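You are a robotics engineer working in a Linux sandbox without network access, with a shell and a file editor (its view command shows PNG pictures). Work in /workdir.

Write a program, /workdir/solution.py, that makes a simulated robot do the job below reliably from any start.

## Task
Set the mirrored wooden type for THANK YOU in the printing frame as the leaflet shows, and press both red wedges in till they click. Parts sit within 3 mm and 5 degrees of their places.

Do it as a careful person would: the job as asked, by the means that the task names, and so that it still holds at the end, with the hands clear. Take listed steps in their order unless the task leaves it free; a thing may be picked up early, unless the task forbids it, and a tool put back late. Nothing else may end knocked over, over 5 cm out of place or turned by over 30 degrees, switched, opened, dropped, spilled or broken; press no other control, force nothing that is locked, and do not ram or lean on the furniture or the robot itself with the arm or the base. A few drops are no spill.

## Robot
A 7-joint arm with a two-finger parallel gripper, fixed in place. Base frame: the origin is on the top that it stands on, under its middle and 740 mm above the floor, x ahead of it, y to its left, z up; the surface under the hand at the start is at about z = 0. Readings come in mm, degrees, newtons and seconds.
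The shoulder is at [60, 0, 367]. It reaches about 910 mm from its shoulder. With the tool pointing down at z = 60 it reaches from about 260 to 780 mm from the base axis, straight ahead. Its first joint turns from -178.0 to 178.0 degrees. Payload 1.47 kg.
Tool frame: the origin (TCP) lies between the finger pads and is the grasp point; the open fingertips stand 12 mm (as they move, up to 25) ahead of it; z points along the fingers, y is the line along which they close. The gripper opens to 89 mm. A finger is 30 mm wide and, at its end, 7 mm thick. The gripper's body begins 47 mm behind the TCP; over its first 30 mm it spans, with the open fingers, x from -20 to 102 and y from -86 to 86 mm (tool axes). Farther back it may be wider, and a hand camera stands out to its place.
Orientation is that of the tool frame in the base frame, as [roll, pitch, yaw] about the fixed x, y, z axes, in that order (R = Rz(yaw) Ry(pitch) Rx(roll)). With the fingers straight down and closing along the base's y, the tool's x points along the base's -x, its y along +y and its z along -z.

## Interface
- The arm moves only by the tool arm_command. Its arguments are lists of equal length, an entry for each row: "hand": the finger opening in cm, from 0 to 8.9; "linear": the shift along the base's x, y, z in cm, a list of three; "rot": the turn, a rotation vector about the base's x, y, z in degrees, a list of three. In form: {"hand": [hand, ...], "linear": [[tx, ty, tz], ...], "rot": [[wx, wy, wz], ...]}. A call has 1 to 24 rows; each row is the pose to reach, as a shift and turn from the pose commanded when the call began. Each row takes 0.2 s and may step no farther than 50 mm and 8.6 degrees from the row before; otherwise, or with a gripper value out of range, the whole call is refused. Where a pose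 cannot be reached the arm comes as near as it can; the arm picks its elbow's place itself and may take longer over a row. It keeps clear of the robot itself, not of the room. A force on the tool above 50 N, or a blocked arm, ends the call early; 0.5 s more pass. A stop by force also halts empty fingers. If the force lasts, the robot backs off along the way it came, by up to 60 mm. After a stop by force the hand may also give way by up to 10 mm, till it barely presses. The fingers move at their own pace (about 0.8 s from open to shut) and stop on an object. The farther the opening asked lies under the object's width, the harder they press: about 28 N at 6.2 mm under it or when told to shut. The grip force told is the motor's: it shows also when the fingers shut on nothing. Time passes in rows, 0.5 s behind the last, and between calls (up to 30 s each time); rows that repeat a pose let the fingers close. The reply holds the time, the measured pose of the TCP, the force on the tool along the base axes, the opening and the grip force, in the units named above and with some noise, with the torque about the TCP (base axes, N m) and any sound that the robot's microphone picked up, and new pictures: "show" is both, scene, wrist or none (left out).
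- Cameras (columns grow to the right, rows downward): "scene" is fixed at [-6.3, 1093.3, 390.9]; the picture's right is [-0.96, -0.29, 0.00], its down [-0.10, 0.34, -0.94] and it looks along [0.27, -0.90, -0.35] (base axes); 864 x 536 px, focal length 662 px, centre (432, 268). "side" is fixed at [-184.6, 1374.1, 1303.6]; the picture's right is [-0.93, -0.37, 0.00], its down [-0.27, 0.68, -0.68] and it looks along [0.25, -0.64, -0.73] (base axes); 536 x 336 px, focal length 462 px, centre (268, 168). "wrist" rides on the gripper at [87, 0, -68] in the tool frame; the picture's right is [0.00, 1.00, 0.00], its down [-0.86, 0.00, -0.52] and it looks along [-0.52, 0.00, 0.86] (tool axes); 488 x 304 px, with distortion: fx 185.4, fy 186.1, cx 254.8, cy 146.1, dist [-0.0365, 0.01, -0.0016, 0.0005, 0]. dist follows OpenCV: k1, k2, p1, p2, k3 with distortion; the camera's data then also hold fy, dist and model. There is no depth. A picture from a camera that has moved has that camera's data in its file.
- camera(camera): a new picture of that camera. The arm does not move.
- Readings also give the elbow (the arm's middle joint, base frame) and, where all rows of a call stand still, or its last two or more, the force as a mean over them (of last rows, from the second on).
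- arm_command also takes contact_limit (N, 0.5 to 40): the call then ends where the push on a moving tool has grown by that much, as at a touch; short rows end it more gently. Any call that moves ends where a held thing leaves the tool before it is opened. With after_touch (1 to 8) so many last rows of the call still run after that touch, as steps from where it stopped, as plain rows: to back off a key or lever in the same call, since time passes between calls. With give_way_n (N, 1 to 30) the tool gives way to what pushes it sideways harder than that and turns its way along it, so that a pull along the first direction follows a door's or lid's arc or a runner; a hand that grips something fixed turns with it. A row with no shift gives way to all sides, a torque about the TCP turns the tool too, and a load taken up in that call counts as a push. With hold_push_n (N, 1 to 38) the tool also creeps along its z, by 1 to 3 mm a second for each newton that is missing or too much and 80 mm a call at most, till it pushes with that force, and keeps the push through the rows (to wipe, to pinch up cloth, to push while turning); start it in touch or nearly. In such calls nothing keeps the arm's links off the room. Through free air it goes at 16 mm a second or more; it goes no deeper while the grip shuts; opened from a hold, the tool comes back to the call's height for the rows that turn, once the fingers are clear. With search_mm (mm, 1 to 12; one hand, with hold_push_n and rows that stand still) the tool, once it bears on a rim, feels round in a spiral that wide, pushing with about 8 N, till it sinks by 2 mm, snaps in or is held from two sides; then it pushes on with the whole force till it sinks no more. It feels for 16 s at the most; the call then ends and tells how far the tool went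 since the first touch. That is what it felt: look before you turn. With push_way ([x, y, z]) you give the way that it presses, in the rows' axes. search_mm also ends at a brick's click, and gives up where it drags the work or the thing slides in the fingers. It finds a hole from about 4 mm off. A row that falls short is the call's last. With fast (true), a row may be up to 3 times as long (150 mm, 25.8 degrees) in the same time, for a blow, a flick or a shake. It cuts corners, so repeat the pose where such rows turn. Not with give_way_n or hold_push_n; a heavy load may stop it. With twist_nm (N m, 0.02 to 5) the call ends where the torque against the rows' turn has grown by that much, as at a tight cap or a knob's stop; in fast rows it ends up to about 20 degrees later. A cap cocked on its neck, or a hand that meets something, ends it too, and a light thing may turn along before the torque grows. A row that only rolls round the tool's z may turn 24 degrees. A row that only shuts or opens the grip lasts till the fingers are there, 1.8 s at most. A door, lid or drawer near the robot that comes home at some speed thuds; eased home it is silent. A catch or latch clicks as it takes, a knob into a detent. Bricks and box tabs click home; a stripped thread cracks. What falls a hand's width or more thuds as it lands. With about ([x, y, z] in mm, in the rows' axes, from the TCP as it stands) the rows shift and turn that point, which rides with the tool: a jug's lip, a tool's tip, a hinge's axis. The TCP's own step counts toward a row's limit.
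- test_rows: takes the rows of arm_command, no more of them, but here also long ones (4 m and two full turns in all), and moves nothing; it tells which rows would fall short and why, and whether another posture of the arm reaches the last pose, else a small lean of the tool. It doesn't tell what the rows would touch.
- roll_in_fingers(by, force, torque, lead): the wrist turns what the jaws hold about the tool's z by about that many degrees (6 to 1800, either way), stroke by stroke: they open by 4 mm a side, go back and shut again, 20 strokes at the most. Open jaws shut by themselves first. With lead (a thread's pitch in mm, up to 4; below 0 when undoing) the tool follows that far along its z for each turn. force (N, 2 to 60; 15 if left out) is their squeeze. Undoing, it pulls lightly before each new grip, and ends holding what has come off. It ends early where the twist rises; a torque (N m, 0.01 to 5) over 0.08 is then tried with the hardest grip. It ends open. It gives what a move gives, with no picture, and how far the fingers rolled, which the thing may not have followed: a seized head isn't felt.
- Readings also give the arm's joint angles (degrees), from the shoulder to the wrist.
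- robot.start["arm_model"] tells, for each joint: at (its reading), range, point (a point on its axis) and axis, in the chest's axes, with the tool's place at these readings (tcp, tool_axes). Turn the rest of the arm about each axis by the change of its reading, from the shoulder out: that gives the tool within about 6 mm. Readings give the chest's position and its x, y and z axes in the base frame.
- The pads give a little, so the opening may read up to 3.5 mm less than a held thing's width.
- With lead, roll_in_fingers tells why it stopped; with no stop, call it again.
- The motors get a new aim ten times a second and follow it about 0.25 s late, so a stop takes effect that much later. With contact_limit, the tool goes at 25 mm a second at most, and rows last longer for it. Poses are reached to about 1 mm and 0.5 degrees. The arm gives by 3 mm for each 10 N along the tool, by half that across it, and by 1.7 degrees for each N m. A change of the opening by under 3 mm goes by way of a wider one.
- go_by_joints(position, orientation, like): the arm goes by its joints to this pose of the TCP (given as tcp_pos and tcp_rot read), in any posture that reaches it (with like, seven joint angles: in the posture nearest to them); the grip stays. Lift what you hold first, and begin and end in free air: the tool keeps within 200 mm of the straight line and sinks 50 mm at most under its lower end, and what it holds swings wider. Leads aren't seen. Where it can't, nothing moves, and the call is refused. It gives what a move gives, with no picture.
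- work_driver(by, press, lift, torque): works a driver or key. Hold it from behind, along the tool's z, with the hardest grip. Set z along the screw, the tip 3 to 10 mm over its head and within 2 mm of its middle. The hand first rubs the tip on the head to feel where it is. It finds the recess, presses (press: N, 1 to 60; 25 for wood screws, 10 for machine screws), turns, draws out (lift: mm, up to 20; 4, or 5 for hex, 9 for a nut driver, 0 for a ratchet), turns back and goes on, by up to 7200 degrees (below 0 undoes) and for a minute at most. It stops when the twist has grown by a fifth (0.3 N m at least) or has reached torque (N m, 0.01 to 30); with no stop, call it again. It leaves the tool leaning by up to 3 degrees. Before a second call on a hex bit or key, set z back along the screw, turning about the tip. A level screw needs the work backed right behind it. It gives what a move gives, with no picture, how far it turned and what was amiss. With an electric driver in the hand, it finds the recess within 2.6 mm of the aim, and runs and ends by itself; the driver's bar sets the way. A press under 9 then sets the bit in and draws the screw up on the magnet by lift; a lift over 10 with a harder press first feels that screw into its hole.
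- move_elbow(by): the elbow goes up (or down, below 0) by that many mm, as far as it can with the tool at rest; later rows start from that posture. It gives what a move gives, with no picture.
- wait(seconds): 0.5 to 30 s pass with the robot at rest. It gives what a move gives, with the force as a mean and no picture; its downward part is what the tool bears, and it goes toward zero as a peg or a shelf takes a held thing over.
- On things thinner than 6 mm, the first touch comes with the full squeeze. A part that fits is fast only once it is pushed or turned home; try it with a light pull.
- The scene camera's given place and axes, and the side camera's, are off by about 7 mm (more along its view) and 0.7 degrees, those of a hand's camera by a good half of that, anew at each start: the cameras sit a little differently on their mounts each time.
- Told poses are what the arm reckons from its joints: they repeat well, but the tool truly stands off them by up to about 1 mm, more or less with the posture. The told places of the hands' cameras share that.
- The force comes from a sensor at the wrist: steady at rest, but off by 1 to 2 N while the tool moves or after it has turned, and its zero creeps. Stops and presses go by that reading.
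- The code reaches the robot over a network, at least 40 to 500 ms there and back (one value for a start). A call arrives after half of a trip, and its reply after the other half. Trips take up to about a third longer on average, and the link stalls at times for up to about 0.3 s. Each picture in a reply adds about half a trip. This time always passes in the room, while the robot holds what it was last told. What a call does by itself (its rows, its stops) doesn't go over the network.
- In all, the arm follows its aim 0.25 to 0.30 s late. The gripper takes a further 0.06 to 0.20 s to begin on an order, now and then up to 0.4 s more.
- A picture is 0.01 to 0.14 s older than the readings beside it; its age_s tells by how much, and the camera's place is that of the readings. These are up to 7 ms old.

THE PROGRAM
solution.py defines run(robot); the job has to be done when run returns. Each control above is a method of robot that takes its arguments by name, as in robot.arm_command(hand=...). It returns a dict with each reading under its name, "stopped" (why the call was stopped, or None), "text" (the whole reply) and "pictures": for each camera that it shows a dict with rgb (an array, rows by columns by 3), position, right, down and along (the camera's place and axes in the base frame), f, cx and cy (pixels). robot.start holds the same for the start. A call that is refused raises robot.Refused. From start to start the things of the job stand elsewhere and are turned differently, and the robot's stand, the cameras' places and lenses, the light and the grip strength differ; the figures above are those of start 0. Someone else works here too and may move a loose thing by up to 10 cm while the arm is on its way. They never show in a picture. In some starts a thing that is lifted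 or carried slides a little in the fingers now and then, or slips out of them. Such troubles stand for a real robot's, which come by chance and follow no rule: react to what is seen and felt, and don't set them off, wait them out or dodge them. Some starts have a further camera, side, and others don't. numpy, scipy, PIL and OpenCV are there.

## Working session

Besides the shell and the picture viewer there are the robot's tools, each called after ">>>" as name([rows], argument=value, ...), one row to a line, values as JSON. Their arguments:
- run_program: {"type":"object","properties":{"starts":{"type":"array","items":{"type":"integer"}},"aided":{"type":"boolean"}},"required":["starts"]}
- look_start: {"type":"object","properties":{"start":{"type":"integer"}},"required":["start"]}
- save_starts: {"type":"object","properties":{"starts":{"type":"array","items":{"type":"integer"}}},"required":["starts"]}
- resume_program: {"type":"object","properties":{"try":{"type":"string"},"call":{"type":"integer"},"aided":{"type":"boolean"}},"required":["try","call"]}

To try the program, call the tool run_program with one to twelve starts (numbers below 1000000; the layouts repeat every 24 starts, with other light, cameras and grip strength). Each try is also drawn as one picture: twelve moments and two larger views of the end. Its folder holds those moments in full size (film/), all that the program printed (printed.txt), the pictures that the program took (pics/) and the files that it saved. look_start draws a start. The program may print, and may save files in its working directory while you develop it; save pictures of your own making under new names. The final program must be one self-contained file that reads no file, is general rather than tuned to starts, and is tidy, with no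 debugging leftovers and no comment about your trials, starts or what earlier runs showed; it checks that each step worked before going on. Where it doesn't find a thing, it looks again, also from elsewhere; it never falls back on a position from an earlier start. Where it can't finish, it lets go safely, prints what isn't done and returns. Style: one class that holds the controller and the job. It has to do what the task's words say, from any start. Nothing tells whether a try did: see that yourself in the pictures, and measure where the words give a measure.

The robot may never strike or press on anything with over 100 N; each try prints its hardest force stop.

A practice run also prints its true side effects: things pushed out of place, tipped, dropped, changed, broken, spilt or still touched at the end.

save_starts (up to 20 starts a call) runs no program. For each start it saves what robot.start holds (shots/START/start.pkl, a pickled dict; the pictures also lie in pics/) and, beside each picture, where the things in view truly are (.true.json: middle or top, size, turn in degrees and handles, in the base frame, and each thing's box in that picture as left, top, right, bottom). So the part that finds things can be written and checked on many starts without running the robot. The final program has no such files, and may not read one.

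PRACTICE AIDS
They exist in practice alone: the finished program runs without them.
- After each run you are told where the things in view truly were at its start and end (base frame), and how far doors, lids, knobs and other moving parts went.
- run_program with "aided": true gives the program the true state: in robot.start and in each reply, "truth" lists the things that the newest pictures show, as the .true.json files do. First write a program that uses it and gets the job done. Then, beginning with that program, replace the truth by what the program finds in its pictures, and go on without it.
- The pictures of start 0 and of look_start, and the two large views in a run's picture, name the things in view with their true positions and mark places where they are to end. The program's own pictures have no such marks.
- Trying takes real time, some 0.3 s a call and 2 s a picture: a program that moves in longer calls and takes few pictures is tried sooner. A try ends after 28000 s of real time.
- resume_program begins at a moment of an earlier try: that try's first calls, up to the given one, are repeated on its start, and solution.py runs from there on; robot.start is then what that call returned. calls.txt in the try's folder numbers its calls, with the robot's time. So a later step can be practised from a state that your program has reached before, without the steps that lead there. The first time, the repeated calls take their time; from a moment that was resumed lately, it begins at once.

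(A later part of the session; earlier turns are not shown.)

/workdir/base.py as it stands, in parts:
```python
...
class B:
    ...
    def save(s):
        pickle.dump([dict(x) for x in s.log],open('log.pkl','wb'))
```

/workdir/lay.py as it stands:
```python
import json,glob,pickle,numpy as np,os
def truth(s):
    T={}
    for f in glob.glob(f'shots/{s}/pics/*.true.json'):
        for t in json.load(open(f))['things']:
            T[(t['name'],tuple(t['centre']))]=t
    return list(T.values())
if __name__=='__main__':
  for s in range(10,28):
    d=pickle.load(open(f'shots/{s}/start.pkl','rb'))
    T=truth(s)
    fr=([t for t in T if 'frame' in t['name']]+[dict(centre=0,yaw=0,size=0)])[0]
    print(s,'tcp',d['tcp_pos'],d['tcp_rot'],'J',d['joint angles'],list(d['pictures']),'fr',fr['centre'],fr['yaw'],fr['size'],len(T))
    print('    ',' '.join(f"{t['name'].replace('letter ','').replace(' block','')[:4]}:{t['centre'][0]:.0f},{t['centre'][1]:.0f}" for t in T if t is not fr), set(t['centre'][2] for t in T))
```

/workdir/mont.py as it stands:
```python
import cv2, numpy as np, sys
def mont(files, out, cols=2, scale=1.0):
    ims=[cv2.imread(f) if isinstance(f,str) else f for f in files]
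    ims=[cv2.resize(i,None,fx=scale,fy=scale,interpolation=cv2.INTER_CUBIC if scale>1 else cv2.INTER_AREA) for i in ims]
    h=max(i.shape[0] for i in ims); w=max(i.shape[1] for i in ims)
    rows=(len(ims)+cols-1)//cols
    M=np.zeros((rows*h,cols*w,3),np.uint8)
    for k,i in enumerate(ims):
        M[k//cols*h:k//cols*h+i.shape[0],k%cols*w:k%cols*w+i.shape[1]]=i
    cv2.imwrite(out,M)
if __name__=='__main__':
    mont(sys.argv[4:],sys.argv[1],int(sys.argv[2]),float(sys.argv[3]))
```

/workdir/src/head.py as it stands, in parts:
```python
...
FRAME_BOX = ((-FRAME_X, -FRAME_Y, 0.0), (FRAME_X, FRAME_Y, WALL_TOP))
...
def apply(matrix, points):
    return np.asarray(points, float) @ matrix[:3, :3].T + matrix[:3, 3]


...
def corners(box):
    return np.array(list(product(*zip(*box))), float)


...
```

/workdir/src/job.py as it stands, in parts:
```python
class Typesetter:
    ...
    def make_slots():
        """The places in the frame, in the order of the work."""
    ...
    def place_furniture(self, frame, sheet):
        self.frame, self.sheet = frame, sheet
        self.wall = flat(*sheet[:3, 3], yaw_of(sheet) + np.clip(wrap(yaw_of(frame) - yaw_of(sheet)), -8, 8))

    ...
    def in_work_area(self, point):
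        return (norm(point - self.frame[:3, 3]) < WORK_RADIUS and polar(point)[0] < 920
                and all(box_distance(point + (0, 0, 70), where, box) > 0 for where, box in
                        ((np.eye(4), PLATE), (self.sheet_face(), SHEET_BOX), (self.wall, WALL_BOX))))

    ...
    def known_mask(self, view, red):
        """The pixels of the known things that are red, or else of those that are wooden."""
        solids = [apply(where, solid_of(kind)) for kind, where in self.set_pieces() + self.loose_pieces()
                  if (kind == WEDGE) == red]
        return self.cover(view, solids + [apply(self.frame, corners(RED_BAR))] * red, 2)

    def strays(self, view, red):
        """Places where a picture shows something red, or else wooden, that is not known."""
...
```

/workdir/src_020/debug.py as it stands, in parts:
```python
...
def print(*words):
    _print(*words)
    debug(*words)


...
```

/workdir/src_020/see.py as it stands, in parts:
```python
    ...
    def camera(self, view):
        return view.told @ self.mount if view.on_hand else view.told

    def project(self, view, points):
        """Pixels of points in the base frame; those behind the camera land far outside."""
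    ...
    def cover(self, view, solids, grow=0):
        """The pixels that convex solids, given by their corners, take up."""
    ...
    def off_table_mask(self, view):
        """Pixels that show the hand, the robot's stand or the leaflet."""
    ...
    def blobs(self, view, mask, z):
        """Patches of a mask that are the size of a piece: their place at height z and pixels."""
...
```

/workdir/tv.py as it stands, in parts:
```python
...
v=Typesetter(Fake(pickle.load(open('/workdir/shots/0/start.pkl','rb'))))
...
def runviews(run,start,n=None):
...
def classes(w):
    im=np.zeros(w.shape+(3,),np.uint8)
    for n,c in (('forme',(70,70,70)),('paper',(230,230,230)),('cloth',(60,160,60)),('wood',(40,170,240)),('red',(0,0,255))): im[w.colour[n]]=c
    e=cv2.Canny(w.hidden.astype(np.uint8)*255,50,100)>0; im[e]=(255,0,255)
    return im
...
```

>>> run_program(starts=[96,110,120,127,132,134,135,137,139,140,141,143])

```text
start 96: the program ran to its end; ended at 350 s after 248 calls; force stops 0; side effects: none; picture: runs/025_start96/film.png
truly, at the start (base frame, mm): letter t block middle [270.0, 619.0, 12.0], turned 126.0 degrees; letter h block middle [329.0, 436.0, 12.0], turned -167.0 degrees; letter a block middle [348.0, 523.0, 12.0], turned -141.0 degrees; letter n block middle [272.0, 150.0, 12.0], turned 24.0 degrees; letter k block middle [45.0, 602.0, 12.0], turned -108.0 degrees; letter y block middle [169.0, -45.0, 12.0], turned -3.0 degrees; letter o block middle [240.0, 535.0, 12.0], turned 65.0 degrees; letter u block middle [351.0, 606.0, 12.0], turned -13.0 degrees; diamond block middle [398.0, 67.0, 12.0], turned -111.0 degrees; locking wedge middle [294.0, 76.0, 11.0], turned -39.0 degrees; locking wedge middle [66.0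, 513.0, 11.0], turned -113.0 degrees; printing frame middle [195.0, 330.0, 9.0], turned -90.0 degrees; letter e block middle [198.0, 645.0, 12.0], turned -94.0 degrees; printing leaflet middle [537.0, 363.0, 133.0], turned -95.0 degrees
truly, at the end (base frame, mm): letter t block middle [229.0, 254.0, 20.0], turned -90.0 degrees; letter h block middle [229.0, 286.0, 20.0], turned -90.0 degrees; letter a block middle [228.0, 319.0, 20.0], turned -90.0 degrees; letter n block middle [229.0, 354.0, 20.0], turned 90.0 degrees; letter k block middle [228.0, 387.0, 20.0], turned -90.0 degrees; letter y block middle [161.0, 256.0, 20.0], turned -90.0 degrees; letter o block middle [162.0, 291.0, 20.0], turned 90.0 degrees; letter u block middle [162.0, 324.0, 20.0], turned -90.0 degrees; diamond block middle [162.0, 371.0, 20.0], turned -90.0 degrees; locking wedge middle [162.0, 412.0, 19.0], turned 89.0 degrees; locking wedge middle [229.0, 412.0, 19.0], turned -90.0 degrees; printing frame middle [195.0, 330.0, 9.0], turned -90.0 degrees; printing leaflet middle [537.0, 363.0, 133.0], turned -95.0 degrees; letter e block middle [198.0, 645.0, 12.0], turned -94.0 degrees; letter l block middle [200.0, 15.0, 12.0], turned -84.0 degrees
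THANK YOU is set and both wedges have clicked.

start 110: the program ran to its end; ended at 378 s after 261 calls; force stops 0; side effects: none; picture: runs/025_start110/film.png
truly, at the start (base frame, mm): letter t block middle [140.0, 565.0, 12.0], turned -14.0 degrees; letter h block middle [70.0, 500.0, 12.0], turned 172.0 degrees; letter a block middle [541.0, 480.0, 12.0], turned 136.0 degrees; letter n block middle [169.0, 126.0, 12.0], turned 134.0 degrees; letter k block middle [631.0, 459.0, 12.0], turned 129.0 degrees; letter y block middle [257.0, 210.0, 12.0], turned 87.0 degrees; letter o block middle [372.0, 505.0, 12.0], turned 172.0 degrees; letter u block middle [406.0, 640.0, 12.0], turned -32.0 degrees; diamond block middle [337.0, 238.0, 12.0], turned 100.0 degrees; locking wedge middle [332.0, 619.0, 11.0], turned 10.0 degrees; locking wedge middle [406.0, 363.0, 11.0], turned -163.0 degrees; printing frame middle [230.0, 378.0, 9.0], turned -135.0 degrees; printing leaflet middle [524.0, 192.0, 133.0], turned -136.0 degrees; letter l block middle [11.0, 152.0, 12.0], turned -129.0 degrees; letter e block middle [455.0, 599.0, 12.0], turned -139.0 degrees
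truly, at the end (base frame, mm): letter t block middle [200.0, 301.0, 20.0], turned -135.0 degrees; letter h block middle [222.0, 323.0, 20.0], turned -135.0 degrees; letter a block middle [246.0, 347.0, 20.0], turned -135.0 degrees; letter n block middle [270.0, 372.0, 20.0], turned 45.0 degrees; letter k block middle [294.0, 395.0, 20.0], turned -135.0 degrees; letter y block middle [154.0, 349.0, 20.0], turned -135.0 degrees; letter o block middle [178.0, 374.0, 20.0], turned -135.0 degrees; letter u block middle [202.0, 398.0, 20.0], turned -135.0 degrees; diamond block middle [236.0, 431.0, 20.0], turned 45.0 degrees; locking wedge middle [264.0, 460.0, 19.0], turned 45.0 degrees; locking wedge middle [312.0, 413.0, 19.0], turned -135.0 degrees; printing frame middle [230.0, 378.0, 9.0], turned -135.0 degrees; letter e block middle [455.0, 599.0, 12.0], turned -139.0 degrees; printing leaflet middle [524.0, 192.0, 133.0], turned -136.0 degrees; letter l block middle [11.0, 152.0, 12.0], turned -129.0 degrees
THANK YOU is set and both wedges have clicked.

start 120: the program ran to its end; ended at 405 s after 296 calls; force stops 0; side effects: none; picture: runs/025_start120/film.png
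truly, at the start (base frame, mm): letter t block middle [270.0, 619.0, 12.0], turned 126.0 degrees; letter h block middle [329.0, 436.0, 12.0], turned -167.0 degrees; letter a block middle [348.0, 523.0, 12.0], turned -141.0 degrees; letter n block middle [272.0, 150.0, 12.0], turned 24.0 degrees; letter k block middle [45.0, 602.0, 12.0], turned -108.0 degrees; letter o block middle [240.0, 535.0, 12.0], turned 65.0 degrees; letter u block middle [351.0, 606.0, 12.0], turned -13.0 degrees; diamond block middle [398.0, 67.0, 12.0], turned -111.0 degrees; locking wedge middle [294.0, 76.0, 11.0], turned -39.0 degrees; locking wedge middle [66.0, 513.0, 11.0], turned -113.0 degrees; printing leaflet middle [537.0, 363.0, 133.0], turned -95.0 degrees; printing frame middle [195.0, 330.0, 9.0], turned -90.0 degrees; letter l block middle [200.0, 15.0, 12.0], turned -84.0 degrees
truly, at the end (base frame, mm): letter t block middle [229.0, 254.0, 20.0], turned -90.0 degrees; letter h block middle [229.0, 286.0, 20.0], turned -90.0 degrees; letter a block middle [229.0, 319.0, 20.0], turned -90.0 degrees; letter n block middle [229.0, 354.0, 20.0], turned 90.0 degrees; letter k block middle [228.0, 387.0, 20.0], turned -90.0 degrees; letter y block middle [162.0, 256.0, 20.0], turned -90.0 degrees; letter o block middle [162.0, 291.0, 20.0], turned 90.0 degrees; letter u block middle [162.0, 324.0, 20.0], turned -90.0 degrees; diamond block middle [162.0, 371.0, 20.0], turned -90.0 degrees; locking wedge middle [162.0, 412.0, 19.0], turned 90.0 degrees; locking wedge middle [229.0, 412.0, 19.0], turned -90.0 degrees; printing frame middle [195.0, 330.0, 9.0], turned -90.0 degrees; printing leaflet middle [537.0, 363.0, 133.0], turned -95.0 degrees; letter e block middle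 [198.0, 645.0, 12.0], turned -94.0 degrees; letter l block middle [200.0, 15.0, 12.0], turned -84.0 degrees
H: the fingers did not close on the piece.
N: the piece slipped out of the fingers.
Y: the piece slipped out of the fingers.
Y: the piece slipped out of the fingers.
THANK YOU is set and both wedges have clicked.

start 127: the program ran to its end; ended at 422 s after 291 calls; force stops 0; side effects: none; picture: runs/025_start127/film.png
truly, at the start (base frame, mm): letter t block middle [258.0, 511.0, 12.0], turned -87.0 degrees; letter h block middle [178.0, 82.0, 12.0], turned -141.0 degrees; letter a block middle [63.0, 466.0, 12.0], turned 35.0 degrees; letter n block middle [342.0, 132.0, 12.0], turned -89.0 degrees; letter k block middle [523.0, 617.0, 12.0], turned 167.0 degrees; letter y block middle [265.0, 44.0, 12.0], turned 25.0 degrees; letter o block middle [299.0, 438.0, 12.0], turned 157.0 degrees; letter u block middle [129.0, 297.0, 12.0], turned 178.0 degrees; diamond block middle [458.0, 33.0, 12.0], turned 22.0 degrees; locking wedge middle [407.0, 310.0, 11.0], turned 118.0 degrees; locking wedge middle [333.0, 546.0, 11.0], turned -22.0 degrees; printing leaflet middle [578.0, 347.0, 133.0], turned -88.0 degrees; letter l block middle [250.0, -35.0, 12.0], turned -84.0 degrees; printing frame middle [245.0, 280.0, 9.0], turned -90.0 degrees
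truly, at the end (base frame, mm): letter t block middle [279.0, 204.0, 20.0], turned -90.0 degrees; letter h block middle [279.0, 236.0, 20.0], turned -90.0 degrees; letter a block middle [279.0, 269.0, 20.0], turned -90.0 degrees; letter n block middle [279.0, 304.0, 20.0], turned -90.0 degrees; letter k block middle [278.0, 337.0, 20.0], turned -90.0 degrees; letter y block middle [212.0, 206.0, 20.0], turned -90.0 degrees; letter o block middle [212.0, 241.0, 20.0], turned 90.0 degrees; letter u block middle [212.0, 274.0, 20.0], turned -90.0 degrees; diamond block middle [212.0, 321.0, 20.0], turned 90.0 degrees; locking wedge middle [279.0, 362.0, 19.0], turned 90.0 degrees; locking wedge middle [212.0, 362.0, 19.0], turned -90.0 degrees; printing frame middle [245.0, 280.0, 9.0], turned -90.0 degrees; printing leaflet middle [578.0, 347.0, 133.0], turned -88.0 degrees; letter e block middle [248.0, 595.0, 12.0], turned -94.0 degrees; letter l block middle [250.0, -35.0, 12.0], turned -84.0 degrees
Y: the piece slipped out of the fingers.
D: the piece slipped out of the fingers.
THANK YOU is set and both wedges have clicked.

start 132: the program ran to its end; ended at 346 s after 235 calls; force stops 0; side effects: none; picture: runs/025_start132/film.png
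truly, at the start (base frame, mm): letter t block middle [546.0, -369.0, 12.0], turned 15.0 degrees; letter h block middle [314.0, -106.0, 12.0], turned -68.0 degrees; letter a block middle [640.0, -307.0, 12.0], turned 107.0 degrees; letter n block middle [383.0, -363.0, 12.0], turned 169.0 degrees; letter k block middle [847.0, -222.0, 12.0], turned 125.0 degrees; letter y block middle [217.0, -423.0, 12.0], turned -57.0 degrees; letter o block middle [577.0, -199.0, 12.0], turned -154.0 degrees; letter u block middle [615.0, -374.0, 12.0], turned -41.0 degrees; diamond block middle [182.0, -327.0, 12.0], turned -132.0 degrees; locking wedge middle [262.0, -287.0, 11.0], turned 124.0 degrees; locking wedge middle [426.0, -421.0, 11.0], turned -172.0 degrees; printing frame middle [430.0, -245.0, 9.0], turned -180.0 degrees; letter l block middle [115.0, -250.0, 12.0], turned -174.0 degrees
truly, at the end (base frame, mm): letter t block middle [354.0, -278.0, 20.0], turned -180.0 degrees; letter h block middle [386.0, -278.0, 20.0], turned 0.0 degrees; letter a block middle [419.0, -278.0, 20.0], turned -180.0 degrees; letter n block middle [454.0, -278.0, 20.0], turned -180.0 degrees; letter k block middle [487.0, -279.0, 20.0], turned -180.0 degrees; letter y block middle [356.0, -212.0, 20.0], turned -180.0 degrees; letter o block middle [391.0, -212.0, 20.0], turned -180.0 degrees; letter u block middle [424.0, -212.0, 20.0], turned -180.0 degrees; diamond block middle [472.0, -211.0, 20.0], turned 0.0 degrees; locking wedge middle [513.0, -278.0, 19.0], turned -180.0 degrees; locking wedge middle [513.0, -211.0, 19.0], turned -180.0 degrees; printing frame middle [430.0, -245.0, 9.0], turned -180.0 degrees; printing leaflet middle [421.0, -580.0, 133.0], turned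 179.0 degrees; letter e block middle [745.0, -248.0, 12.0], turned 176.0 degrees; letter l block middle [115.0, -250.0, 12.0], turned -174.0 degrees
THANK YOU is set and both wedges have clicked.

start 134: the program ran to its end; ended at 412 s after 296 calls; force stops 0; side effects: none; picture: runs/025_start134/film.png
truly, at the start (base frame, mm): letter t block middle [140.0, 565.0, 12.0], turned -14.0 degrees; letter h block middle [70.0, 500.0, 12.0], turned 172.0 degrees; letter a block middle [541.0, 480.0, 12.0], turned 136.0 degrees; letter n block middle [169.0, 126.0, 12.0], turned 134.0 degrees; letter k block middle [631.0, 459.0, 12.0], turned 129.0 degrees; letter y block middle [257.0, 210.0, 12.0], turned 87.0 degrees; letter o block middle [372.0, 505.0, 12.0], turned 172.0 degrees; letter u block middle [406.0, 640.0, 12.0], turned -32.0 degrees; diamond block middle [337.0, 238.0, 12.0], turned 100.0 degrees; locking wedge middle [332.0, 619.0, 11.0], turned 10.0 degrees; locking wedge middle [406.0, 363.0, 11.0], turned -163.0 degrees; printing leaflet middle [524.0, 192.0, 133.0], turned -136.0 degrees; printing frame middle [230.0, 378.0, 9.0], turned -135.0 degrees; letter l block middle [11.0, 152.0, 12.0], turned -129.0 degrees; letter e block middle [455.0, 599.0, 12.0], turned -139.0 degrees
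truly, at the end (base frame, mm): letter t block middle [200.0, 301.0, 20.0], turned -135.0 degrees; letter h block middle [222.0, 323.0, 20.0], turned -135.0 degrees; letter a block middle [246.0, 347.0, 20.0], turned -135.0 degrees; letter n block middle [271.0, 371.0, 20.0], turned 45.0 degrees; letter k block middle [294.0, 395.0, 20.0], turned -135.0 degrees; letter y block middle [154.0, 349.0, 20.0], turned -135.0 degrees; letter o block middle [179.0, 374.0, 20.0], turned -135.0 degrees; letter u block middle [202.0, 398.0, 20.0], turned -135.0 degrees; diamond block middle [236.0, 431.0, 20.0], turned 45.0 degrees; locking wedge middle [265.0, 460.0, 19.0], turned 45.0 degrees; locking wedge middle [312.0, 413.0, 19.0], turned -135.0 degrees; printing frame middle [230.0, 378.0, 9.0], turned -135.0 degrees; letter e block middle [455.0, 599.0, 12.0], turned -139.0 degrees; printing leaflet middle [524.0, 192.0, 133.0], turned -136.0 degrees; letter l block middle [11.0, 152.0, 12.0], turned -129.0 degrees
A: the fingers did not close on the piece.
THANK YOU is set and both wedges have clicked.

start 135: the program ran to its end; ended at 437 s after 281 calls; force stops 0; side effects: none; picture: runs/025_start135/film.png
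truly, at the start (base frame, mm): letter t block middle [472.0, 454.0, 12.0], turned -121.0 degrees; letter h block middle [530.0, 196.0, 12.0], turned -169.0 degrees; letter a block middle [601.0, 261.0, 12.0], turned -81.0 degrees; letter n block middle [394.0, 399.0, 12.0], turned 134.0 degrees; letter k block middle [642.0, 384.0, 12.0], turned 45.0 degrees; letter y block middle [317.0, 47.0, 12.0], turned -78.0 degrees; letter o block middle [568.0, 325.0, 12.0], turned 94.0 degrees; letter u block middle [687.0, 242.0, 12.0], turned 57.0 degrees; diamond block middle [243.0, 87.0, 12.0], turned -77.0 degrees; locking wedge middle [169.0, 58.0, 11.0], turned -155.0 degrees; locking wedge middle [415.0, 110.0, 11.0], turned -68.0 degrees; printing leaflet middle [526.0, -53.0, 133.0], turned -136.0 degrees; printing frame middle [371.0, 237.0, 9.0], turned -135.0 degrees; letter l block middle [152.0, 11.0, 12.0], turned -129.0 degrees
truly, at the end (base frame, mm): letter t block middle [342.0, 159.0, 20.0], turned -135.0 degrees; letter h block middle [364.0, 182.0, 20.0], turned -135.0 degrees; letter a block middle [387.0, 205.0, 20.0], turned -135.0 degrees; letter n block middle [412.0, 230.0, 20.0], turned 45.0 degrees; letter k block middle [435.0, 254.0, 20.0], turned -135.0 degrees; letter y block middle [295.0, 208.0, 20.0], turned -135.0 degrees; letter o block middle [320.0, 232.0, 20.0], turned 45.0 degrees; letter u block middle [343.0, 256.0, 20.0], turned -135.0 degrees; diamond block middle [377.0, 290.0, 20.0], turned -135.0 degrees; locking wedge middle [406.0, 319.0, 19.0], turned -135.0 degrees; locking wedge middle [453.0, 271.0, 19.0], turned -135.0 degrees; printing frame middle [371.0, 237.0, 9.0], turned -135.0 degrees; printing leaflet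 middle [526.0, -53.0, 133.0], turned -136.0 degrees; letter e block middle [596.0, 457.0, 12.0], turned -139.0 degrees; letter l block middle [152.0, 11.0, 12.0], turned -129.0 degrees
THANK YOU is set and both wedges have clicked.

start 137: the program ran to its end; ended at 458 s after 272 calls; force stops 0; side effects: none; picture: runs/025_start137/film.png
truly, at the start (base frame, mm): letter t block middle [519.0, 62.0, 12.0], turned -125.0 degrees; letter h block middle [232.0, 8.0, 12.0], turned -143.0 degrees; letter a block middle [530.0, 227.0, 12.0], turned -25.0 degrees; letter n block middle [199.0, 95.0, 12.0], turned -171.0 degrees; letter k block middle [322.0, 366.0, 12.0], turned -95.0 degrees; letter y block middle [407.0, -47.0, 12.0], turned -172.0 degrees; letter o block middle [533.0, 334.0, 12.0], turned 42.0 degrees; letter u block middle [467.0, 281.0, 12.0], turned -102.0 degrees; diamond block middle [434.0, -142.0, 12.0], turned -169.0 degrees; locking wedge middle [588.0, 254.0, 11.0], turned -104.0 degrees; locking wedge middle [451.0, 89.0, 11.0], turned 59.0 degrees; printing frame middle [371.0, 166.0, 9.0], turned -135.0 degrees; printing leaflet middle [678.0, 3.0, 133.0], turned -138.0 degrees; letter l block middle [152.0, -60.0, 12.0], turned -129.0 degrees
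truly, at the end (base frame, mm): letter t block middle [341.0, 89.0, 20.0], turned -135.0 degrees; letter h block middle [364.0, 111.0, 20.0], turned -135.0 degrees; letter a block middle [387.0, 135.0, 20.0], turned -135.0 degrees; letter n block middle [412.0, 159.0, 20.0], turned -135.0 degrees; letter k block middle [435.0, 183.0, 20.0], turned -135.0 degrees; letter y block middle [295.0, 137.0, 20.0], turned -135.0 degrees; letter o block middle [320.0, 162.0, 20.0], turned 45.0 degrees; letter u block middle [344.0, 186.0, 20.0], turned -135.0 degrees; diamond block middle [377.0, 219.0, 20.0], turned -135.0 degrees; locking wedge middle [406.0, 248.0, 19.0], turned -135.0 degrees; locking wedge middle [453.0, 201.0, 19.0], turned 45.0 degrees; printing frame middle [371.0, 166.0, 9.0], turned -135.0 degrees; letter e block middle [596.0, 387.0, 12.0], turned -139.0 degrees; printing leaflet middle [678.0, 3.0, 133.0], turned -138.0 degrees; letter l block middle [152.0, -60.0, 12.0], turned -129.0 degrees
Y: the piece slipped out of the fingers.
THANK YOU is set and both wedges have clicked.

start 139: the program ran to its end; ended at 634 s after 386 calls; force stops 0; side effects: none; picture: runs/025_start139/film.png
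truly, at the start (base frame, mm): letter t block middle [419.0, 255.0, 12.0], turned -162.0 degrees; letter h block middle [336.0, 63.0, 12.0], turned 30.0 degrees; letter a block middle [112.0, 411.0, 12.0], turned -45.0 degrees; letter n block middle [216.0, 58.0, 12.0], turned -93.0 degrees; letter k block middle [412.0, 426.0, 12.0], turned -31.0 degrees; letter y block middle [263.0, 435.0, 12.0], turned 150.0 degrees; letter o block middle [283.0, 714.0, 12.0], turned 147.0 degrees; letter u block middle [320.0, 558.0, 12.0], turned 160.0 degrees; diamond block middle [413.0, -52.0, 12.0], turned 138.0 degrees; locking wedge middle [355.0, 146.0, 11.0], turned -121.0 degrees; locking wedge middle [347.0, 316.0, 11.0], turned 173.0 degrees; printing frame middle [245.0, 280.0, 9.0], turned -90.0 degrees; letter e block middle [248.0, 595.0, 12.0], turned -94.0 degrees
truly, at the end (base frame, mm): letter t block middle [279.0, 204.0, 20.0], turned -90.0 degrees; letter h block middle [279.0, 236.0, 20.0], turned 90.0 degrees; letter a block middle [279.0, 269.0, 20.0], turned -90.0 degrees; letter n block middle [278.0, 304.0, 20.0], turned -90.0 degrees; letter k block middle [278.0, 337.0, 20.0], turned -90.0 degrees; letter y block middle [212.0, 206.0, 20.0], turned -90.0 degrees; letter o block middle [212.0, 241.0, 20.0], turned 90.0 degrees; letter u block middle [212.0, 274.0, 20.0], turned -90.0 degrees; diamond block middle [212.0, 321.0, 20.0], turned -90.0 degrees; locking wedge middle [279.0, 362.0, 19.0], turned -90.0 degrees; locking wedge middle [212.0, 362.0, 19.0], turned 90.0 degrees; printing frame middle [245.0, 280.0, 9.0], turned -90.0 degrees; printing leaflet middle [567.0, 262.0, 133.0], turned -89.0 degrees; letter e block middle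 [248.0, 595.0, 12.0], turned -94.0 degrees; letter l block middle [250.0, -35.0, 12.0], turned -84.0 degrees
wedge: the piece was not found.
wedge: the piece was not found.
wedge: the piece was not found.
THANK YOU is set and both wedges have clicked.

start 140: the program ran to its end; ended at 468 s after 298 calls; force stops 0; side effects: none; picture: runs/025_start140/film.png
truly, at the start (base frame, mm): letter t block middle [280.0, 326.0, 12.0], turned -157.0 degrees; letter h block middle [807.0, 361.0, 12.0], turned 176.0 degrees; letter a block middle [168.0, 476.0, 12.0], turned 14.0 degrees; letter n block middle [461.0, 379.0, 12.0], turned -164.0 degrees; letter k block middle [340.0, 210.0, 12.0], turned 91.0 degrees; letter y block middle [656.0, 392.0, 12.0], turned 45.0 degrees; letter o block middle [366.0, 306.0, 12.0], turned -1.0 degrees; letter u block middle [123.0, 277.0, 12.0], turned 100.0 degrees; diamond block middle [754.0, 242.0, 12.0], turned -28.0 degrees; locking wedge middle [703.0, 338.0, 11.0], turned 79.0 degrees; locking wedge middle [540.0, 363.0, 11.0], turned -156.0 degrees; printing frame middle [520.0, 245.0, 9.0], turned 0.0 degrees
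truly, at the end (base frame, mm): letter t block middle [596.0, 279.0, 20.0], turned 0.0 degrees; letter h block middle [564.0, 278.0, 20.0], turned -180.0 degrees; letter a block middle [531.0, 279.0, 20.0], turned 0.0 degrees; letter n block middle [496.0, 279.0, 20.0], turned -180.0 degrees; letter k block middle [463.0, 278.0, 20.0], turned 0.0 degrees; letter y block middle [593.0, 212.0, 20.0], turned 0.0 degrees; letter o block middle [558.0, 212.0, 20.0], turned 0.0 degrees; letter u block middle [525.0, 212.0, 20.0], turned 0.0 degrees; diamond block middle [477.0, 212.0, 20.0], turned 0.0 degrees; locking wedge middle [438.0, 212.0, 19.0], turned 0.0 degrees; locking wedge middle [438.0, 279.0, 19.0], turned -180.0 degrees; printing frame middle [520.0, 245.0, 9.0], turned 0.0 degrees; printing leaflet middle [512.0, 580.0, 133.0], turned -7.0 degrees; letter l block middle [835.0, 250.0, 12.0], turned 6.0 degrees; letter e block middle [205.0, 248.0, 12.0], turned -4.0 degrees
O: the piece slipped out of the fingers.
THANK YOU is set and both wedges have clicked.

start 141: the program ran to its end; ended at 389 s after 270 calls; force stops 0; side effects: none; picture: runs/025_start141/film.png
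truly, at the start (base frame, mm): letter t block middle [461.0, -344.0, 12.0], turned 50.0 degrees; letter h block middle [99.0, -288.0, 12.0], turned -161.0 degrees; letter a block middle [557.0, -325.0, 12.0], turned -90.0 degrees; letter n block middle [196.0, -64.0, 12.0], turned 105.0 degrees; letter k block middle [384.0, -83.0, 12.0], turned -174.0 degrees; letter y block middle [173.0, -422.0, 12.0], turned -98.0 degrees; letter o block middle [706.0, -314.0, 12.0], turned 117.0 degrees; letter u block middle [380.0, -401.0, 12.0], turned 161.0 degrees; diamond block middle [14.0, -324.0, 12.0], turned -59.0 degrees; locking wedge middle [64.0, -399.0, 11.0], turned 19.0 degrees; locking wedge middle [264.0, -389.0, 11.0], turned 34.0 degrees; letter e block middle [595.0, -248.0, 12.0], turned 176.0 degrees; printing frame middle [280.0, -245.0, 9.0], turned -180.0 degrees
truly, at the end (base frame, mm): letter t block middle [204.0, -278.0, 20.0], turned -180.0 degrees; letter h block middle [236.0, -279.0, 20.0], turned 0.0 degrees; letter a block middle [269.0, -279.0, 20.0], turned -180.0 degrees; letter n block middle [304.0, -279.0, 20.0], turned -180.0 degrees; letter k block middle [337.0, -279.0, 20.0], turned 180.0 degrees; letter y block middle [206.0, -212.0, 20.0], turned -180.0 degrees; letter o block middle [241.0, -212.0, 20.0], turned -180.0 degrees; letter u block middle [274.0, -211.0, 20.0], turned -180.0 degrees; diamond block middle [321.0, -211.0, 20.0], turned 0.0 degrees; locking wedge middle [362.0, -211.0, 19.0], turned 0.0 degrees; locking wedge middle [362.0, -278.0, 19.0], turned -1.0 degrees; printing frame middle [280.0, -245.0, 9.0], turned -180.0 degrees; letter e block middle [595.0, -248.0, 12.0], turned 176.0 degrees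; printing leaflet middle [230.0, -586.0, 133.0], turned 174.0 degrees; letter l block middle [-35.0, -250.0, 12.0], turned -174.0 degrees
THANK YOU is set and both wedges have clicked.

start 143: the program ran to its end; ended at 342 s after 228 calls; force stops 0; side effects: none; picture: runs/025_start143/film.png
truly, at the start (base frame, mm): letter t block middle [418.0, 235.0, 12.0], turned -140.0 degrees; letter h block middle [522.0, -79.0, 12.0], turned 24.0 degrees; letter a block middle [697.0, 125.0, 12.0], turned -30.0 degrees; letter n block middle [228.0, -64.0, 12.0], turned -103.0 degrees; letter k block middle [592.0, 109.0, 12.0], turned 125.0 degrees; letter y block middle [307.0, -159.0, 12.0], turned 149.0 degrees; letter o block middle [698.0, 224.0, 12.0], turned 76.0 degrees; letter u block middle [481.0, 125.0, 12.0], turned -53.0 degrees; diamond block middle [181.0, -288.0, 12.0], turned -86.0 degrees; locking wedge middle [592.0, 29.0, 11.0], turned -102.0 degrees; locking wedge middle [365.0, -209.0, 11.0], turned 35.0 degrees; printing leaflet middle [608.0, -207.0, 133.0], turned -138.0 degrees; printing frame middle [371.0, 25.0, 9.0], turned -135.0 degrees; letter e block middle [596.0, 245.0, 12.0], turned -139.0 degrees
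truly, at the end (base frame, mm): letter t block middle [342.0, -53.0, 20.0], turned -135.0 degrees; letter h block middle [364.0, -30.0, 20.0], turned 45.0 degrees; letter a block middle [387.0, -7.0, 20.0], turned -135.0 degrees; letter n block middle [412.0, 18.0, 20.0], turned -135.0 degrees; letter k block middle [436.0, 41.0, 20.0], turned -135.0 degrees; letter y block middle [295.0, -4.0, 20.0], turned -135.0 degrees; letter o block middle [320.0, 21.0, 20.0], turned 45.0 degrees; letter u block middle [344.0, 44.0, 20.0], turned -135.0 degrees; diamond block middle [377.0, 78.0, 20.0], turned 45.0 degrees; locking wedge middle [406.0, 107.0, 19.0], turned -135.0 degrees; locking wedge middle [453.0, 59.0, 19.0], turned 45.0 degrees; printing frame middle [371.0, 25.0, 9.0], turned -135.0 degrees; printing leaflet middle [608.0, -207.0, 133.0], turned -138.0 degrees; letter e block middle [596.0, 245.0, 12.0], turned -139.0 degrees; letter l block middle [152.0, -202.0, 12.0], turned -129.0 degrees
THANK YOU is set and both wedges have clicked.
```

```bash
cd /workdir; awk -F'[][]' '$2>=275' runs/025_start139/log.txt | cut -c1-210 | head -130
```

```text
[281]   down 0.57 [ 0.4 -0.3  0.3]
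[285]   stock O(173,614,0.91) U(322,559,0.81) E(250,595,0.87) 7 leads []
[285] straighten [56.4, 47.6, 28.5, 97.1, -44.1, 37.6, -119.8]
[292]    -> [60.0, -18.6, -3.1, 128.7, -1.2, 70.0, -139.2]
[296]   stock O(172,614,0.96) 7 leads []
[296] pick O [172.4 613.7  11.5] 140.19 tilt 0.00 0.96 open 56.00 twist -60.56 z [   0.    0. -100.] stage False
[308]   grip [-1.3 -0.3  1.4] [0.  0.5 0.2] 0.70 (0, 0, 0)
[308]   frame [-0.2 -0.1 -0.3] 0.07 1.00
[308]   seat room 0.63 aside 0
[313]   depth 5.19 [-0.2 -0.3 -0.2]
[318]   home [1.2 0.1 1.2] [-0.9  0.2 -0.3] 
[322]   frame [-0.   0.2 -0.4] -0.05 0.99
[322]   sits O [2.6 0.2] 0.15 0.96
[327]   stock U(320,558,0.93) E(247,595,0.88) 6 leads []
[327] pick U [320.  558.3  11.5] 160.19 tilt 0.00 0.93 open 56.00 twist 84.61 z [   0.    0. -100.] stage False
[339]   grip [-0.8 -0.   0.9] [-0.   0.6  0.2] 0.81 (0, 0, 0)
[339]   frame [-0.1  0.1 -0.5] 0.06 1.00
[339]   seat room 0.99 aside 0
[344]   depth 5.70 [ 0.   0.  -0.1]
[348]   home [0.1 0.1 0.9] [-0.8  2.  -0.4] 
[351]   frame [ 0.2 -0.2 -0.3] -0.04 1.00
[351]   sits U [0.5 0.1] 0.03 0.96
[357]   stock D(413,-52,0.92) 5 leads []
[357] pick D [413.3 -52.3  11.5] 138.11 tilt 0.00 0.92 open 56.00 twist 33.46 z [   0.    0. -100.] stage False
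[370]   grip [-0.2  0.1  1.2] [-0.   0.  -0.1] 0.87 (0, 0, 0)
[370]   frame [ 0.1  0.2 -0.3] -0.03 1.00
[370]   seat room 0.98 aside 0
[375]   depth 6.15 [-0.2  0.  -0.5]
[378]   home [-0.   0.3  1.8] [-0.1  2.3 -0.1] 
[382]   frame [ 0.3 -0.1 -0.4] 0.06 0.91
[382]   sits D [0.3 0.2] 0.04 0.95
[384]   frame [-0.7 -0.  -0.2] -0.02 0.99
[384]   sits T [ 0.6 -0.3] 0.85 0.88
[384]   frame [-0.  -0.  -0.2] 0.00 0.99
[384]   sits H [0.4 0.3] 0.71 0.95
[384]   frame [ 0.  -0.  -0.2] -0.00 0.99
[384]   sits A [ 0.3 -0. ] 0.31 0.94
[384]   frame [-0.   0.  -0.2] 0.00 0.99
[384]   sits N [ 0.2 -0.2] 0.19 0.93
[384]   frame [ 0.   0.  -0.2] -0.00 0.99
[384]   sits K [-0.  -0.2] 0.36 0.94
[384]   frame [-0.   0.  -0.2] 0.00 0.99
[384]   sits Y [ 1.  -0.9] 0.45 0.84
[384]   frame [-0.  -0.  -0.2] -0.00 0.99
[384]   sits O [ 1.1 -0. ] 0.59 0.95
[384]   frame [ 0.   0.  -0.2] 0.00 0.99
[384]   sits U [ 1.  -0.3] 0.15 0.94
[384]   frame [-0.  -0.  -0.2] -0.00 0.99
[384]   sits D [ 1.2 -0.1] 0.02 0.93
[388]   stock w(355,146,1.00) 4 leads []
[388] pick wedge [354.8 145.8  10.5] 58.96 tilt 0.00 1.00 open 55.00 twist -31.73 z [   0.    0. -100.] stage False
[399]   grip [-1.  -0.2  1. ] [-0.  -0.8  0.1] 0.94 (0, 0, 0)
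[399]   frame [ 0.6  0.1 -0.4] 0.02 0.97
[399]   seat room 1.23 aside 0
[404]   depth 5.84 [0.2 2.2 0.5]
[406]   !! t: 406.3; tcp_pos: [279.2, 371.9, 44.3]; tcp_rot: [-179.9, -0.8, 90.0]; force: [-3.7, 0.2, 12.2]; torque: [-0.14, 0.05, -0.05]; gripper_width: 38.9; finger_force: 23.6; joint angles: [70.1, 29.0, -8.
[406]   home [-1.8  0.4  0.8] [-3.7  0.2 12.2] snap
[414]   stock w(347,316,0.71) 3 leads []
[414] search wedge [347.  316.4  10.5] 0 0 7
[417]   stock  2 leads []
[417]   stock  2 leads []
[417] search wedge [245.3 279.3   0. ] 0 0 6
[420]   stock  2 leads []
[420] search wedge [432.5 538.8   0. ] 0 0 5
[420] straighten [92.8, -5.9, -45.7, 143.4, -6.6, 40.9, 48.0]
[426]    -> [54.7, -18.8, 1.6, 128.9, 0.6, 69.8, 42.4]
[430]   stock  2 leads []
[430] search wedge [244.2 599.3   0. ] 0 0 4
[434]   stock  2 leads []
[434] search wedge [ 56.3 537.6   0. ] 0 0 3
[438]   stock  2 leads []
[438] search wedge [-59.4 377.3   0. ] 0 0 2
[442]   stock  2 leads []
[442] search wedge [246.3 -40.7   0. ] 0 0 1
[452]   stock  2 leads []
[452] search wedge [434.2  21.1   0. ] 0 0 0
[456]   stock  2 leads []
[456] wedge: the piece was not found.
[458]   stock  2 leads [(507, -8)]
[458] search wedge [507.4  -8.9 187. ] 0 0 7
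[462]   stock  2 leads [(344, 314)]
[462] search wedge [344.2 314.4  12. ] 0 0 7
[467]   stock  2 leads []
[467]   stock  2 leads []
[467] search wedge [245.3 279.3   0. ] 0 0 6
[470]   stock  2 leads []
[470] search wedge [432.5 538.8   0. ] 0 0 5
[474]   stock  2 leads []
[474] search wedge [244.2 599.3   0. ] 0 0 4
[478]   stock  2 leads []
[478] search wedge [ 56.3 537.6   0. ] 0 0 3
[484]   stock  2 leads []
[484] search wedge [-59.4 377.3   0. ] 0 0 2
[488]   stock  2 leads []
[488] search wedge [246.3 -40.7   0. ] 0 0 1
[499]   stock  2 leads []
[499] search wedge [434.2  21.1   0. ] 0 0 0
[503]   stock  2 leads []
[503] wedge: the piece was not found.
[506]   stock  2 leads [(507, -9)]
[512]   frame [-0.5 -0.6 -0.3] -0.08 1.00
[512] search wedge [507.8  -9.3 187.5] 0 0 7
[521]   stock  2 leads [(343, 316)]
[521] search wedge [343.2 316.6  12. ] 0 0 7
[527]   stock  2 leads []
[527]   stock  2 leads []
[527] search wedge [244.6 279.9   0. ] 0 0 6
[530]   stock  2 leads []
[530] search wedge [432.2 539.1   0. ] 0 0 5
[534]   stock  2 leads []
[534] search wedge [244.  599.9   0. ] 0 0 4
[538]   stock  2 leads []
[538] search wedge [ 56.  538.4   0. ] 0 0 3
[544]   stock  2 leads []
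[544] search wedge [-59.9 378.2   0. ] 0 0 2
[547]   stock  2 leads []
[547] search wedge [245.2 -40.1   0. ] 0 0 1
[557]   stock  2 leads []
[557] search wedge [433.2  21.3   0. ] 0 0 0
[561]   stock  2 leads []
[561] wedge: the piece was not found.
[564]   stock  2 leads [(506, -9)]
[570]   frame [-0.1 -0.1 -0.1] -0.03 1.00
[570] search wedge [506.9  -9.1 187. ] 0 0 7
[578]   stock  2 leads [(343, 315)]
[578] search wedge [343.4 315.5  12. ] 0 0 7
[584]   stock  2 leads []
[588]   stock  2 leads []
[594]   stock  2 leads []
[597]   stock  2 leads []
```

```bash
cd /workdir && awk -F'[][]' '$2>=597' runs/025_start139/log.txt | cut -c1-210 | head -12; cat > t33.py <<'EOF'
from tv import *
ws=runviews(25,139)
v.place_furniture(v.frame,v.sheet)
for s in v.slots[:-1]: s.filled=True
P=np.array([347,316,11.])
sel=[i for i,w in enumerate(ws) if norm(v.camera(w)[:3,3]-P)<260 and i>40 and abs(v.project(w,P[None])[0]-(244,152)).max()<130]
print([(i,ws[i].name) for i in sel])
ims=[]
for i in sel[:4]:
    w=ws[i]; print(i,v.strays(w,True),[ (p.round(),m.sum()) for p,m in v.blobs(w,w.colour['red'],12)])
    ims.append(np.hstack([w.rgb[...,::-1],classes(w),np.dstack([v.off_table_mask(w)*255,v.known_mask(w,True)*255,v.known_mask(w,False)*255]).astype(np.uint8)]))
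cv2.imwrite('v/a.png',np.vstack(ims))
EOF
python3 t33.py
```

```text
[597]   stock  2 leads []
[602]   stock  2 leads []
[602] examined wedge [343.9 316.8  12. ] views 82 4 -> [347.6 316.3  10.6] up [  1.3   0.2 100. ] yaw -6.67 q 1.02 1
[607]   stock  3 leads []
[607] pick wedge [347.8 316.3  10.5] -6.67 tilt 0.00 1.02 open 55.00 twist -124.52 z [   0.    0. -100.] stage False
[619]   grip [-0.6 -0.1  1. ] [-0.   0.4 -0.5] 0.98 (0, 0, 0)
[619]   frame [ 0.4  1.1 -0.3] 0.08 0.99
[619]   seat room 1.34 aside 0
[624]   depth 5.77 [-0.2  0.4  0. ]
[626]   !! t: 626.2; tcp_pos: [212.1, 373.0, 44.6]; tcp_rot: [-179.8, 0.5, 90.7]; force: [-2.3, -1.8, 12.9]; torque: [-0.17, 0.12, -0.01]; gripper_width: 38.9; finger_force: 23.3; joint angles: [58.7, 26.2, 7.0
[626]   home [-1.1  0.2  1.1] [-2.3 -1.8 12.9] snap
[632]   frame [-0.3 -0.3 -0.4] 0.00 0.92
[(41, '267_wrist.png'), (43, '277_wrist.png'), (44, '286_wrist.png'), (45, '290_wrist.png'), (55, '326_wrist.png'), (64, '355_wrist.png'), (66, '363_wrist.png'), (75, '392_wrist.png'), (77, '399_wrist.png'), (78, '403_wrist.png'), (79, '406_wrist.png'), (80, '409_wrist.png'), (81, '412_wrist.png'), (82, '415_wrist.png'), (84, '431_wrist.png')]
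41 [array([350.99, 316.18,  12.  ])] [(array([249., 377.,  12.]), np.int64(4216)), (array([351., 316.,  12.]), np.int64(1041)), (array([528., 145.,  12.]), np.int64(165))]
43 [array([350.98, 317.28,  12.  ]), array([277.34, 290.3 ,  12.  ])] [(array([245., 376.,  12.]), np.int64(3618)), (array([351., 317.,  12.]), np.int64(763)), (array([278., 290.,  12.]), np.int64(2037)), (array([571.,  90.,  12.]), np.int64(353))]
44 [] [(array([343., 317.,  12.]), np.int64(694)), (array([243., 374.,  12.]), np.int64(809))]
45 [] [(array([344., 317.,  12.]), np.int64(491)), (array([257., 375.,  12.]), np.int64(892))]
```

View /workdir/v/a.png

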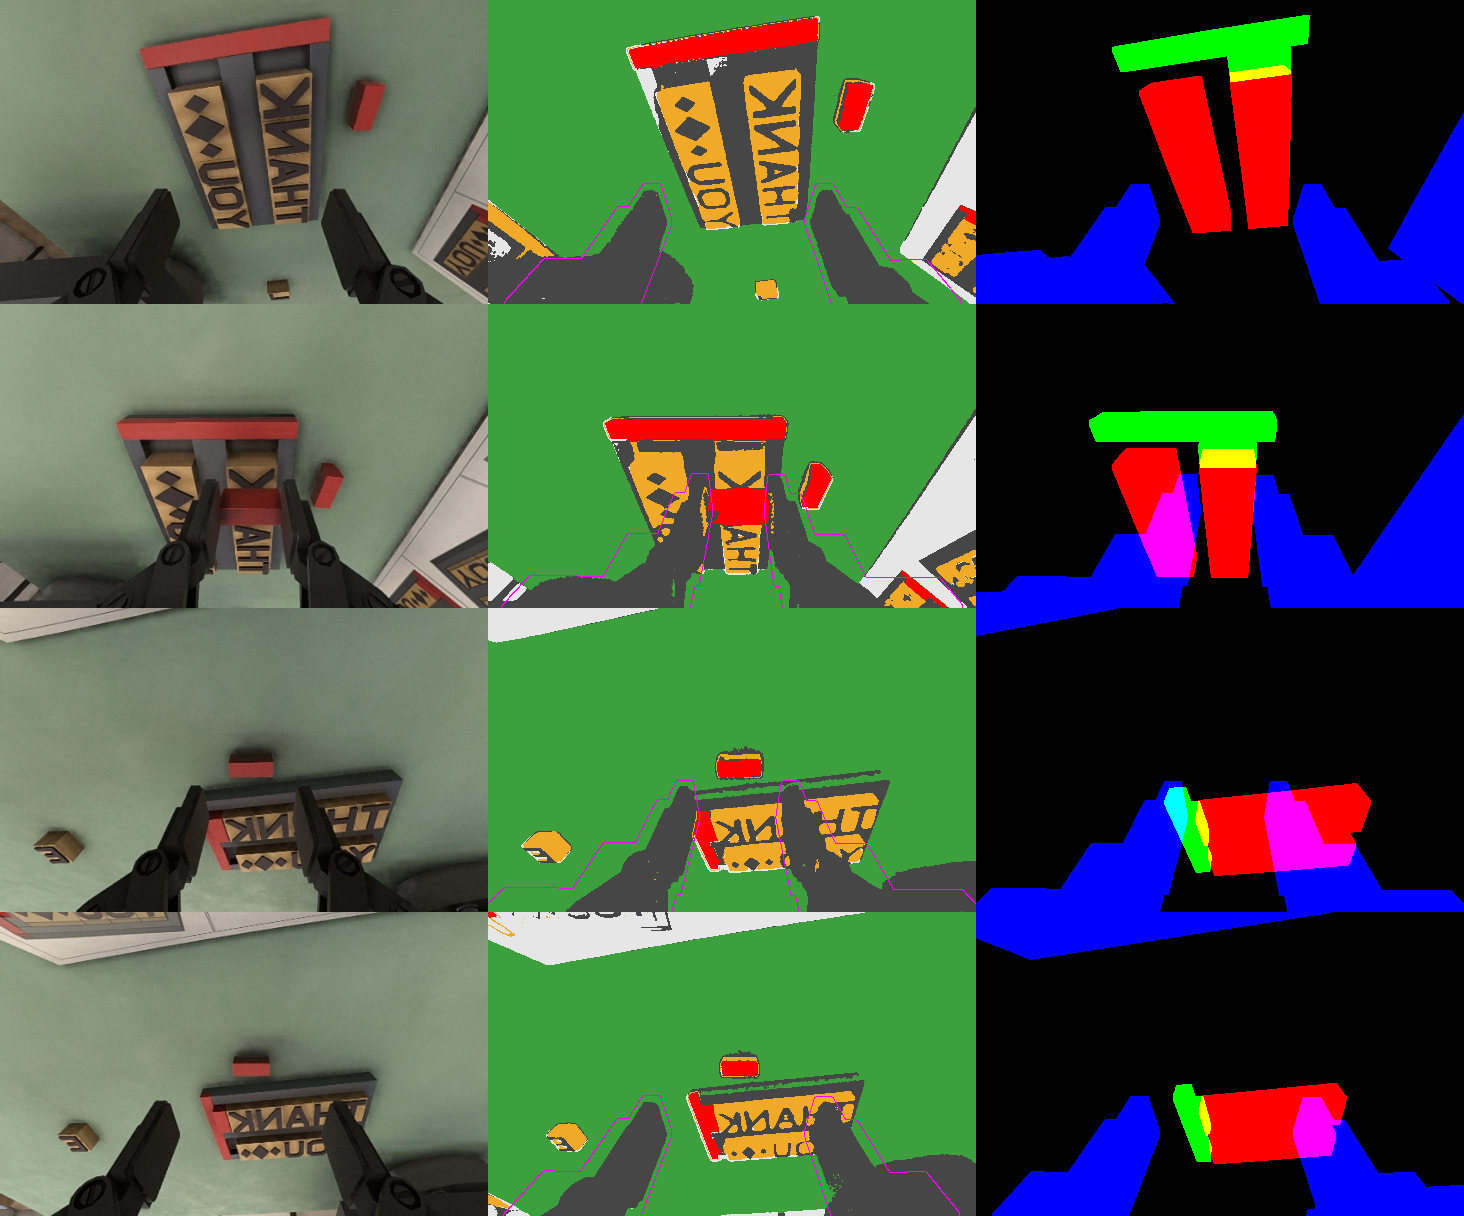

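```bash
cd /workdir && cat > t34.py <<'EOF'
from tv import *
import re
rows=[]
for d in sorted(glob.glob('runs/01[89]_*')+glob.glob('runs/02[05]_*')):
    run,start=map(int,re.match(r'runs/(\d+)_start(\d+)',d).groups())
    T={}
    for s in (start%24,start%24+24):
        if os.path.exists(f'shots/{s}'):
            for t in truth(s): T[(t['name'],tuple(np.round(t['centre'][:2],-1)))]=t
    try: ws=runviews(run,start,14)
    except AssertionError: continue
    v.place_furniture(v.frame,v.sheet); v.slots=v.make_slots(); v.loose=[]
    for i,w in enumerate(ws):
        for red in (True,False):
            frame = v.cover(w, [apply(v.frame, corners(FRAME_BOX))], 1)
            ignore = v.off_table_mask(w) | v.known_mask(w, red)
            beside = ~(ignore | frame | v.known_mask(w, not red))
            for point,patch in v.blobs(w, w.colour["red" if red else "wood"] & ~ignore, 12):
                if not v.in_work_area(point) or (patch&frame).any(): continue
                dil=lambda k: cv2.dilate(patch.astype(np.uint8), np.ones((k,k), np.uint8)).astype(bool)
                out=[]
                for a,b in ((1,15),(9,23)):
                    ring=dil(b)&~dil(a)&beside
                    out.append((w.colour['cloth']&ring).sum()/max(ring.sum(),1))
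                dist=min([norm(np.array(t['centre'][:2])-point[:2]) for t in T.values() if ('wedge' in t['name'])==red and 'frame' not in t['name'] and 'leaflet' not in t['name']]+[999])
                rows.append((run,start,i,red,dist,*out,*point[:2],norm(point-v.camera(w)[:3,3])))
R=np.array(rows,float); np.save('v/ring.npy',R)
for red in (1,0):
    for name,m in (('true',R[:,4]<20),('false',R[:,4]>60)):
        for c in (5,6):
            x=R[(R[:,3]==red)&m,c]
            print('red' if red else 'wood',name,c,len(x),np.histogram(x,[0,.1,.2,.3,.4,.5,.6,.7,1.01])[0])
ws=runviews(25,139); w=ws[44]
c=v.project(w,np.array([[347,316,11.]]))[0].astype(int)
print(w.rgb[c[1]-14:c[1]+14:2,c[0]].tolist())
EOF
python3 t34.py
```

```text
red true 5 722 [  2   1   3   5  21  85 240 365]
red true 6 722 [  1   4   0   2   3   6   6 700]
red false 5 0 [0 0 0 0 0 0 0 0]
red false 6 0 [0 0 0 0 0 0 0 0]
wood true 5 3232 [  69   55  126  110  162  516  684 1510]
wood true 6 3232 [  15   19   27   80  119  122  114 2736]
wood false 5 485 [ 42  21  37  82  74  46  37 146]
wood false 6 485 [ 29   8  12  25  68  64  44 235]
[[40, 42, 35], [37, 37, 29], [36, 32, 25], [31, 23, 17], [36, 24, 17], [41, 23, 17], [47, 18, 11], [138, 66, 62], [147, 57, 53], [143, 55, 52], [147, 56, 54], [148, 59, 53], [146, 56, 51], [140, 57, 53]]
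```

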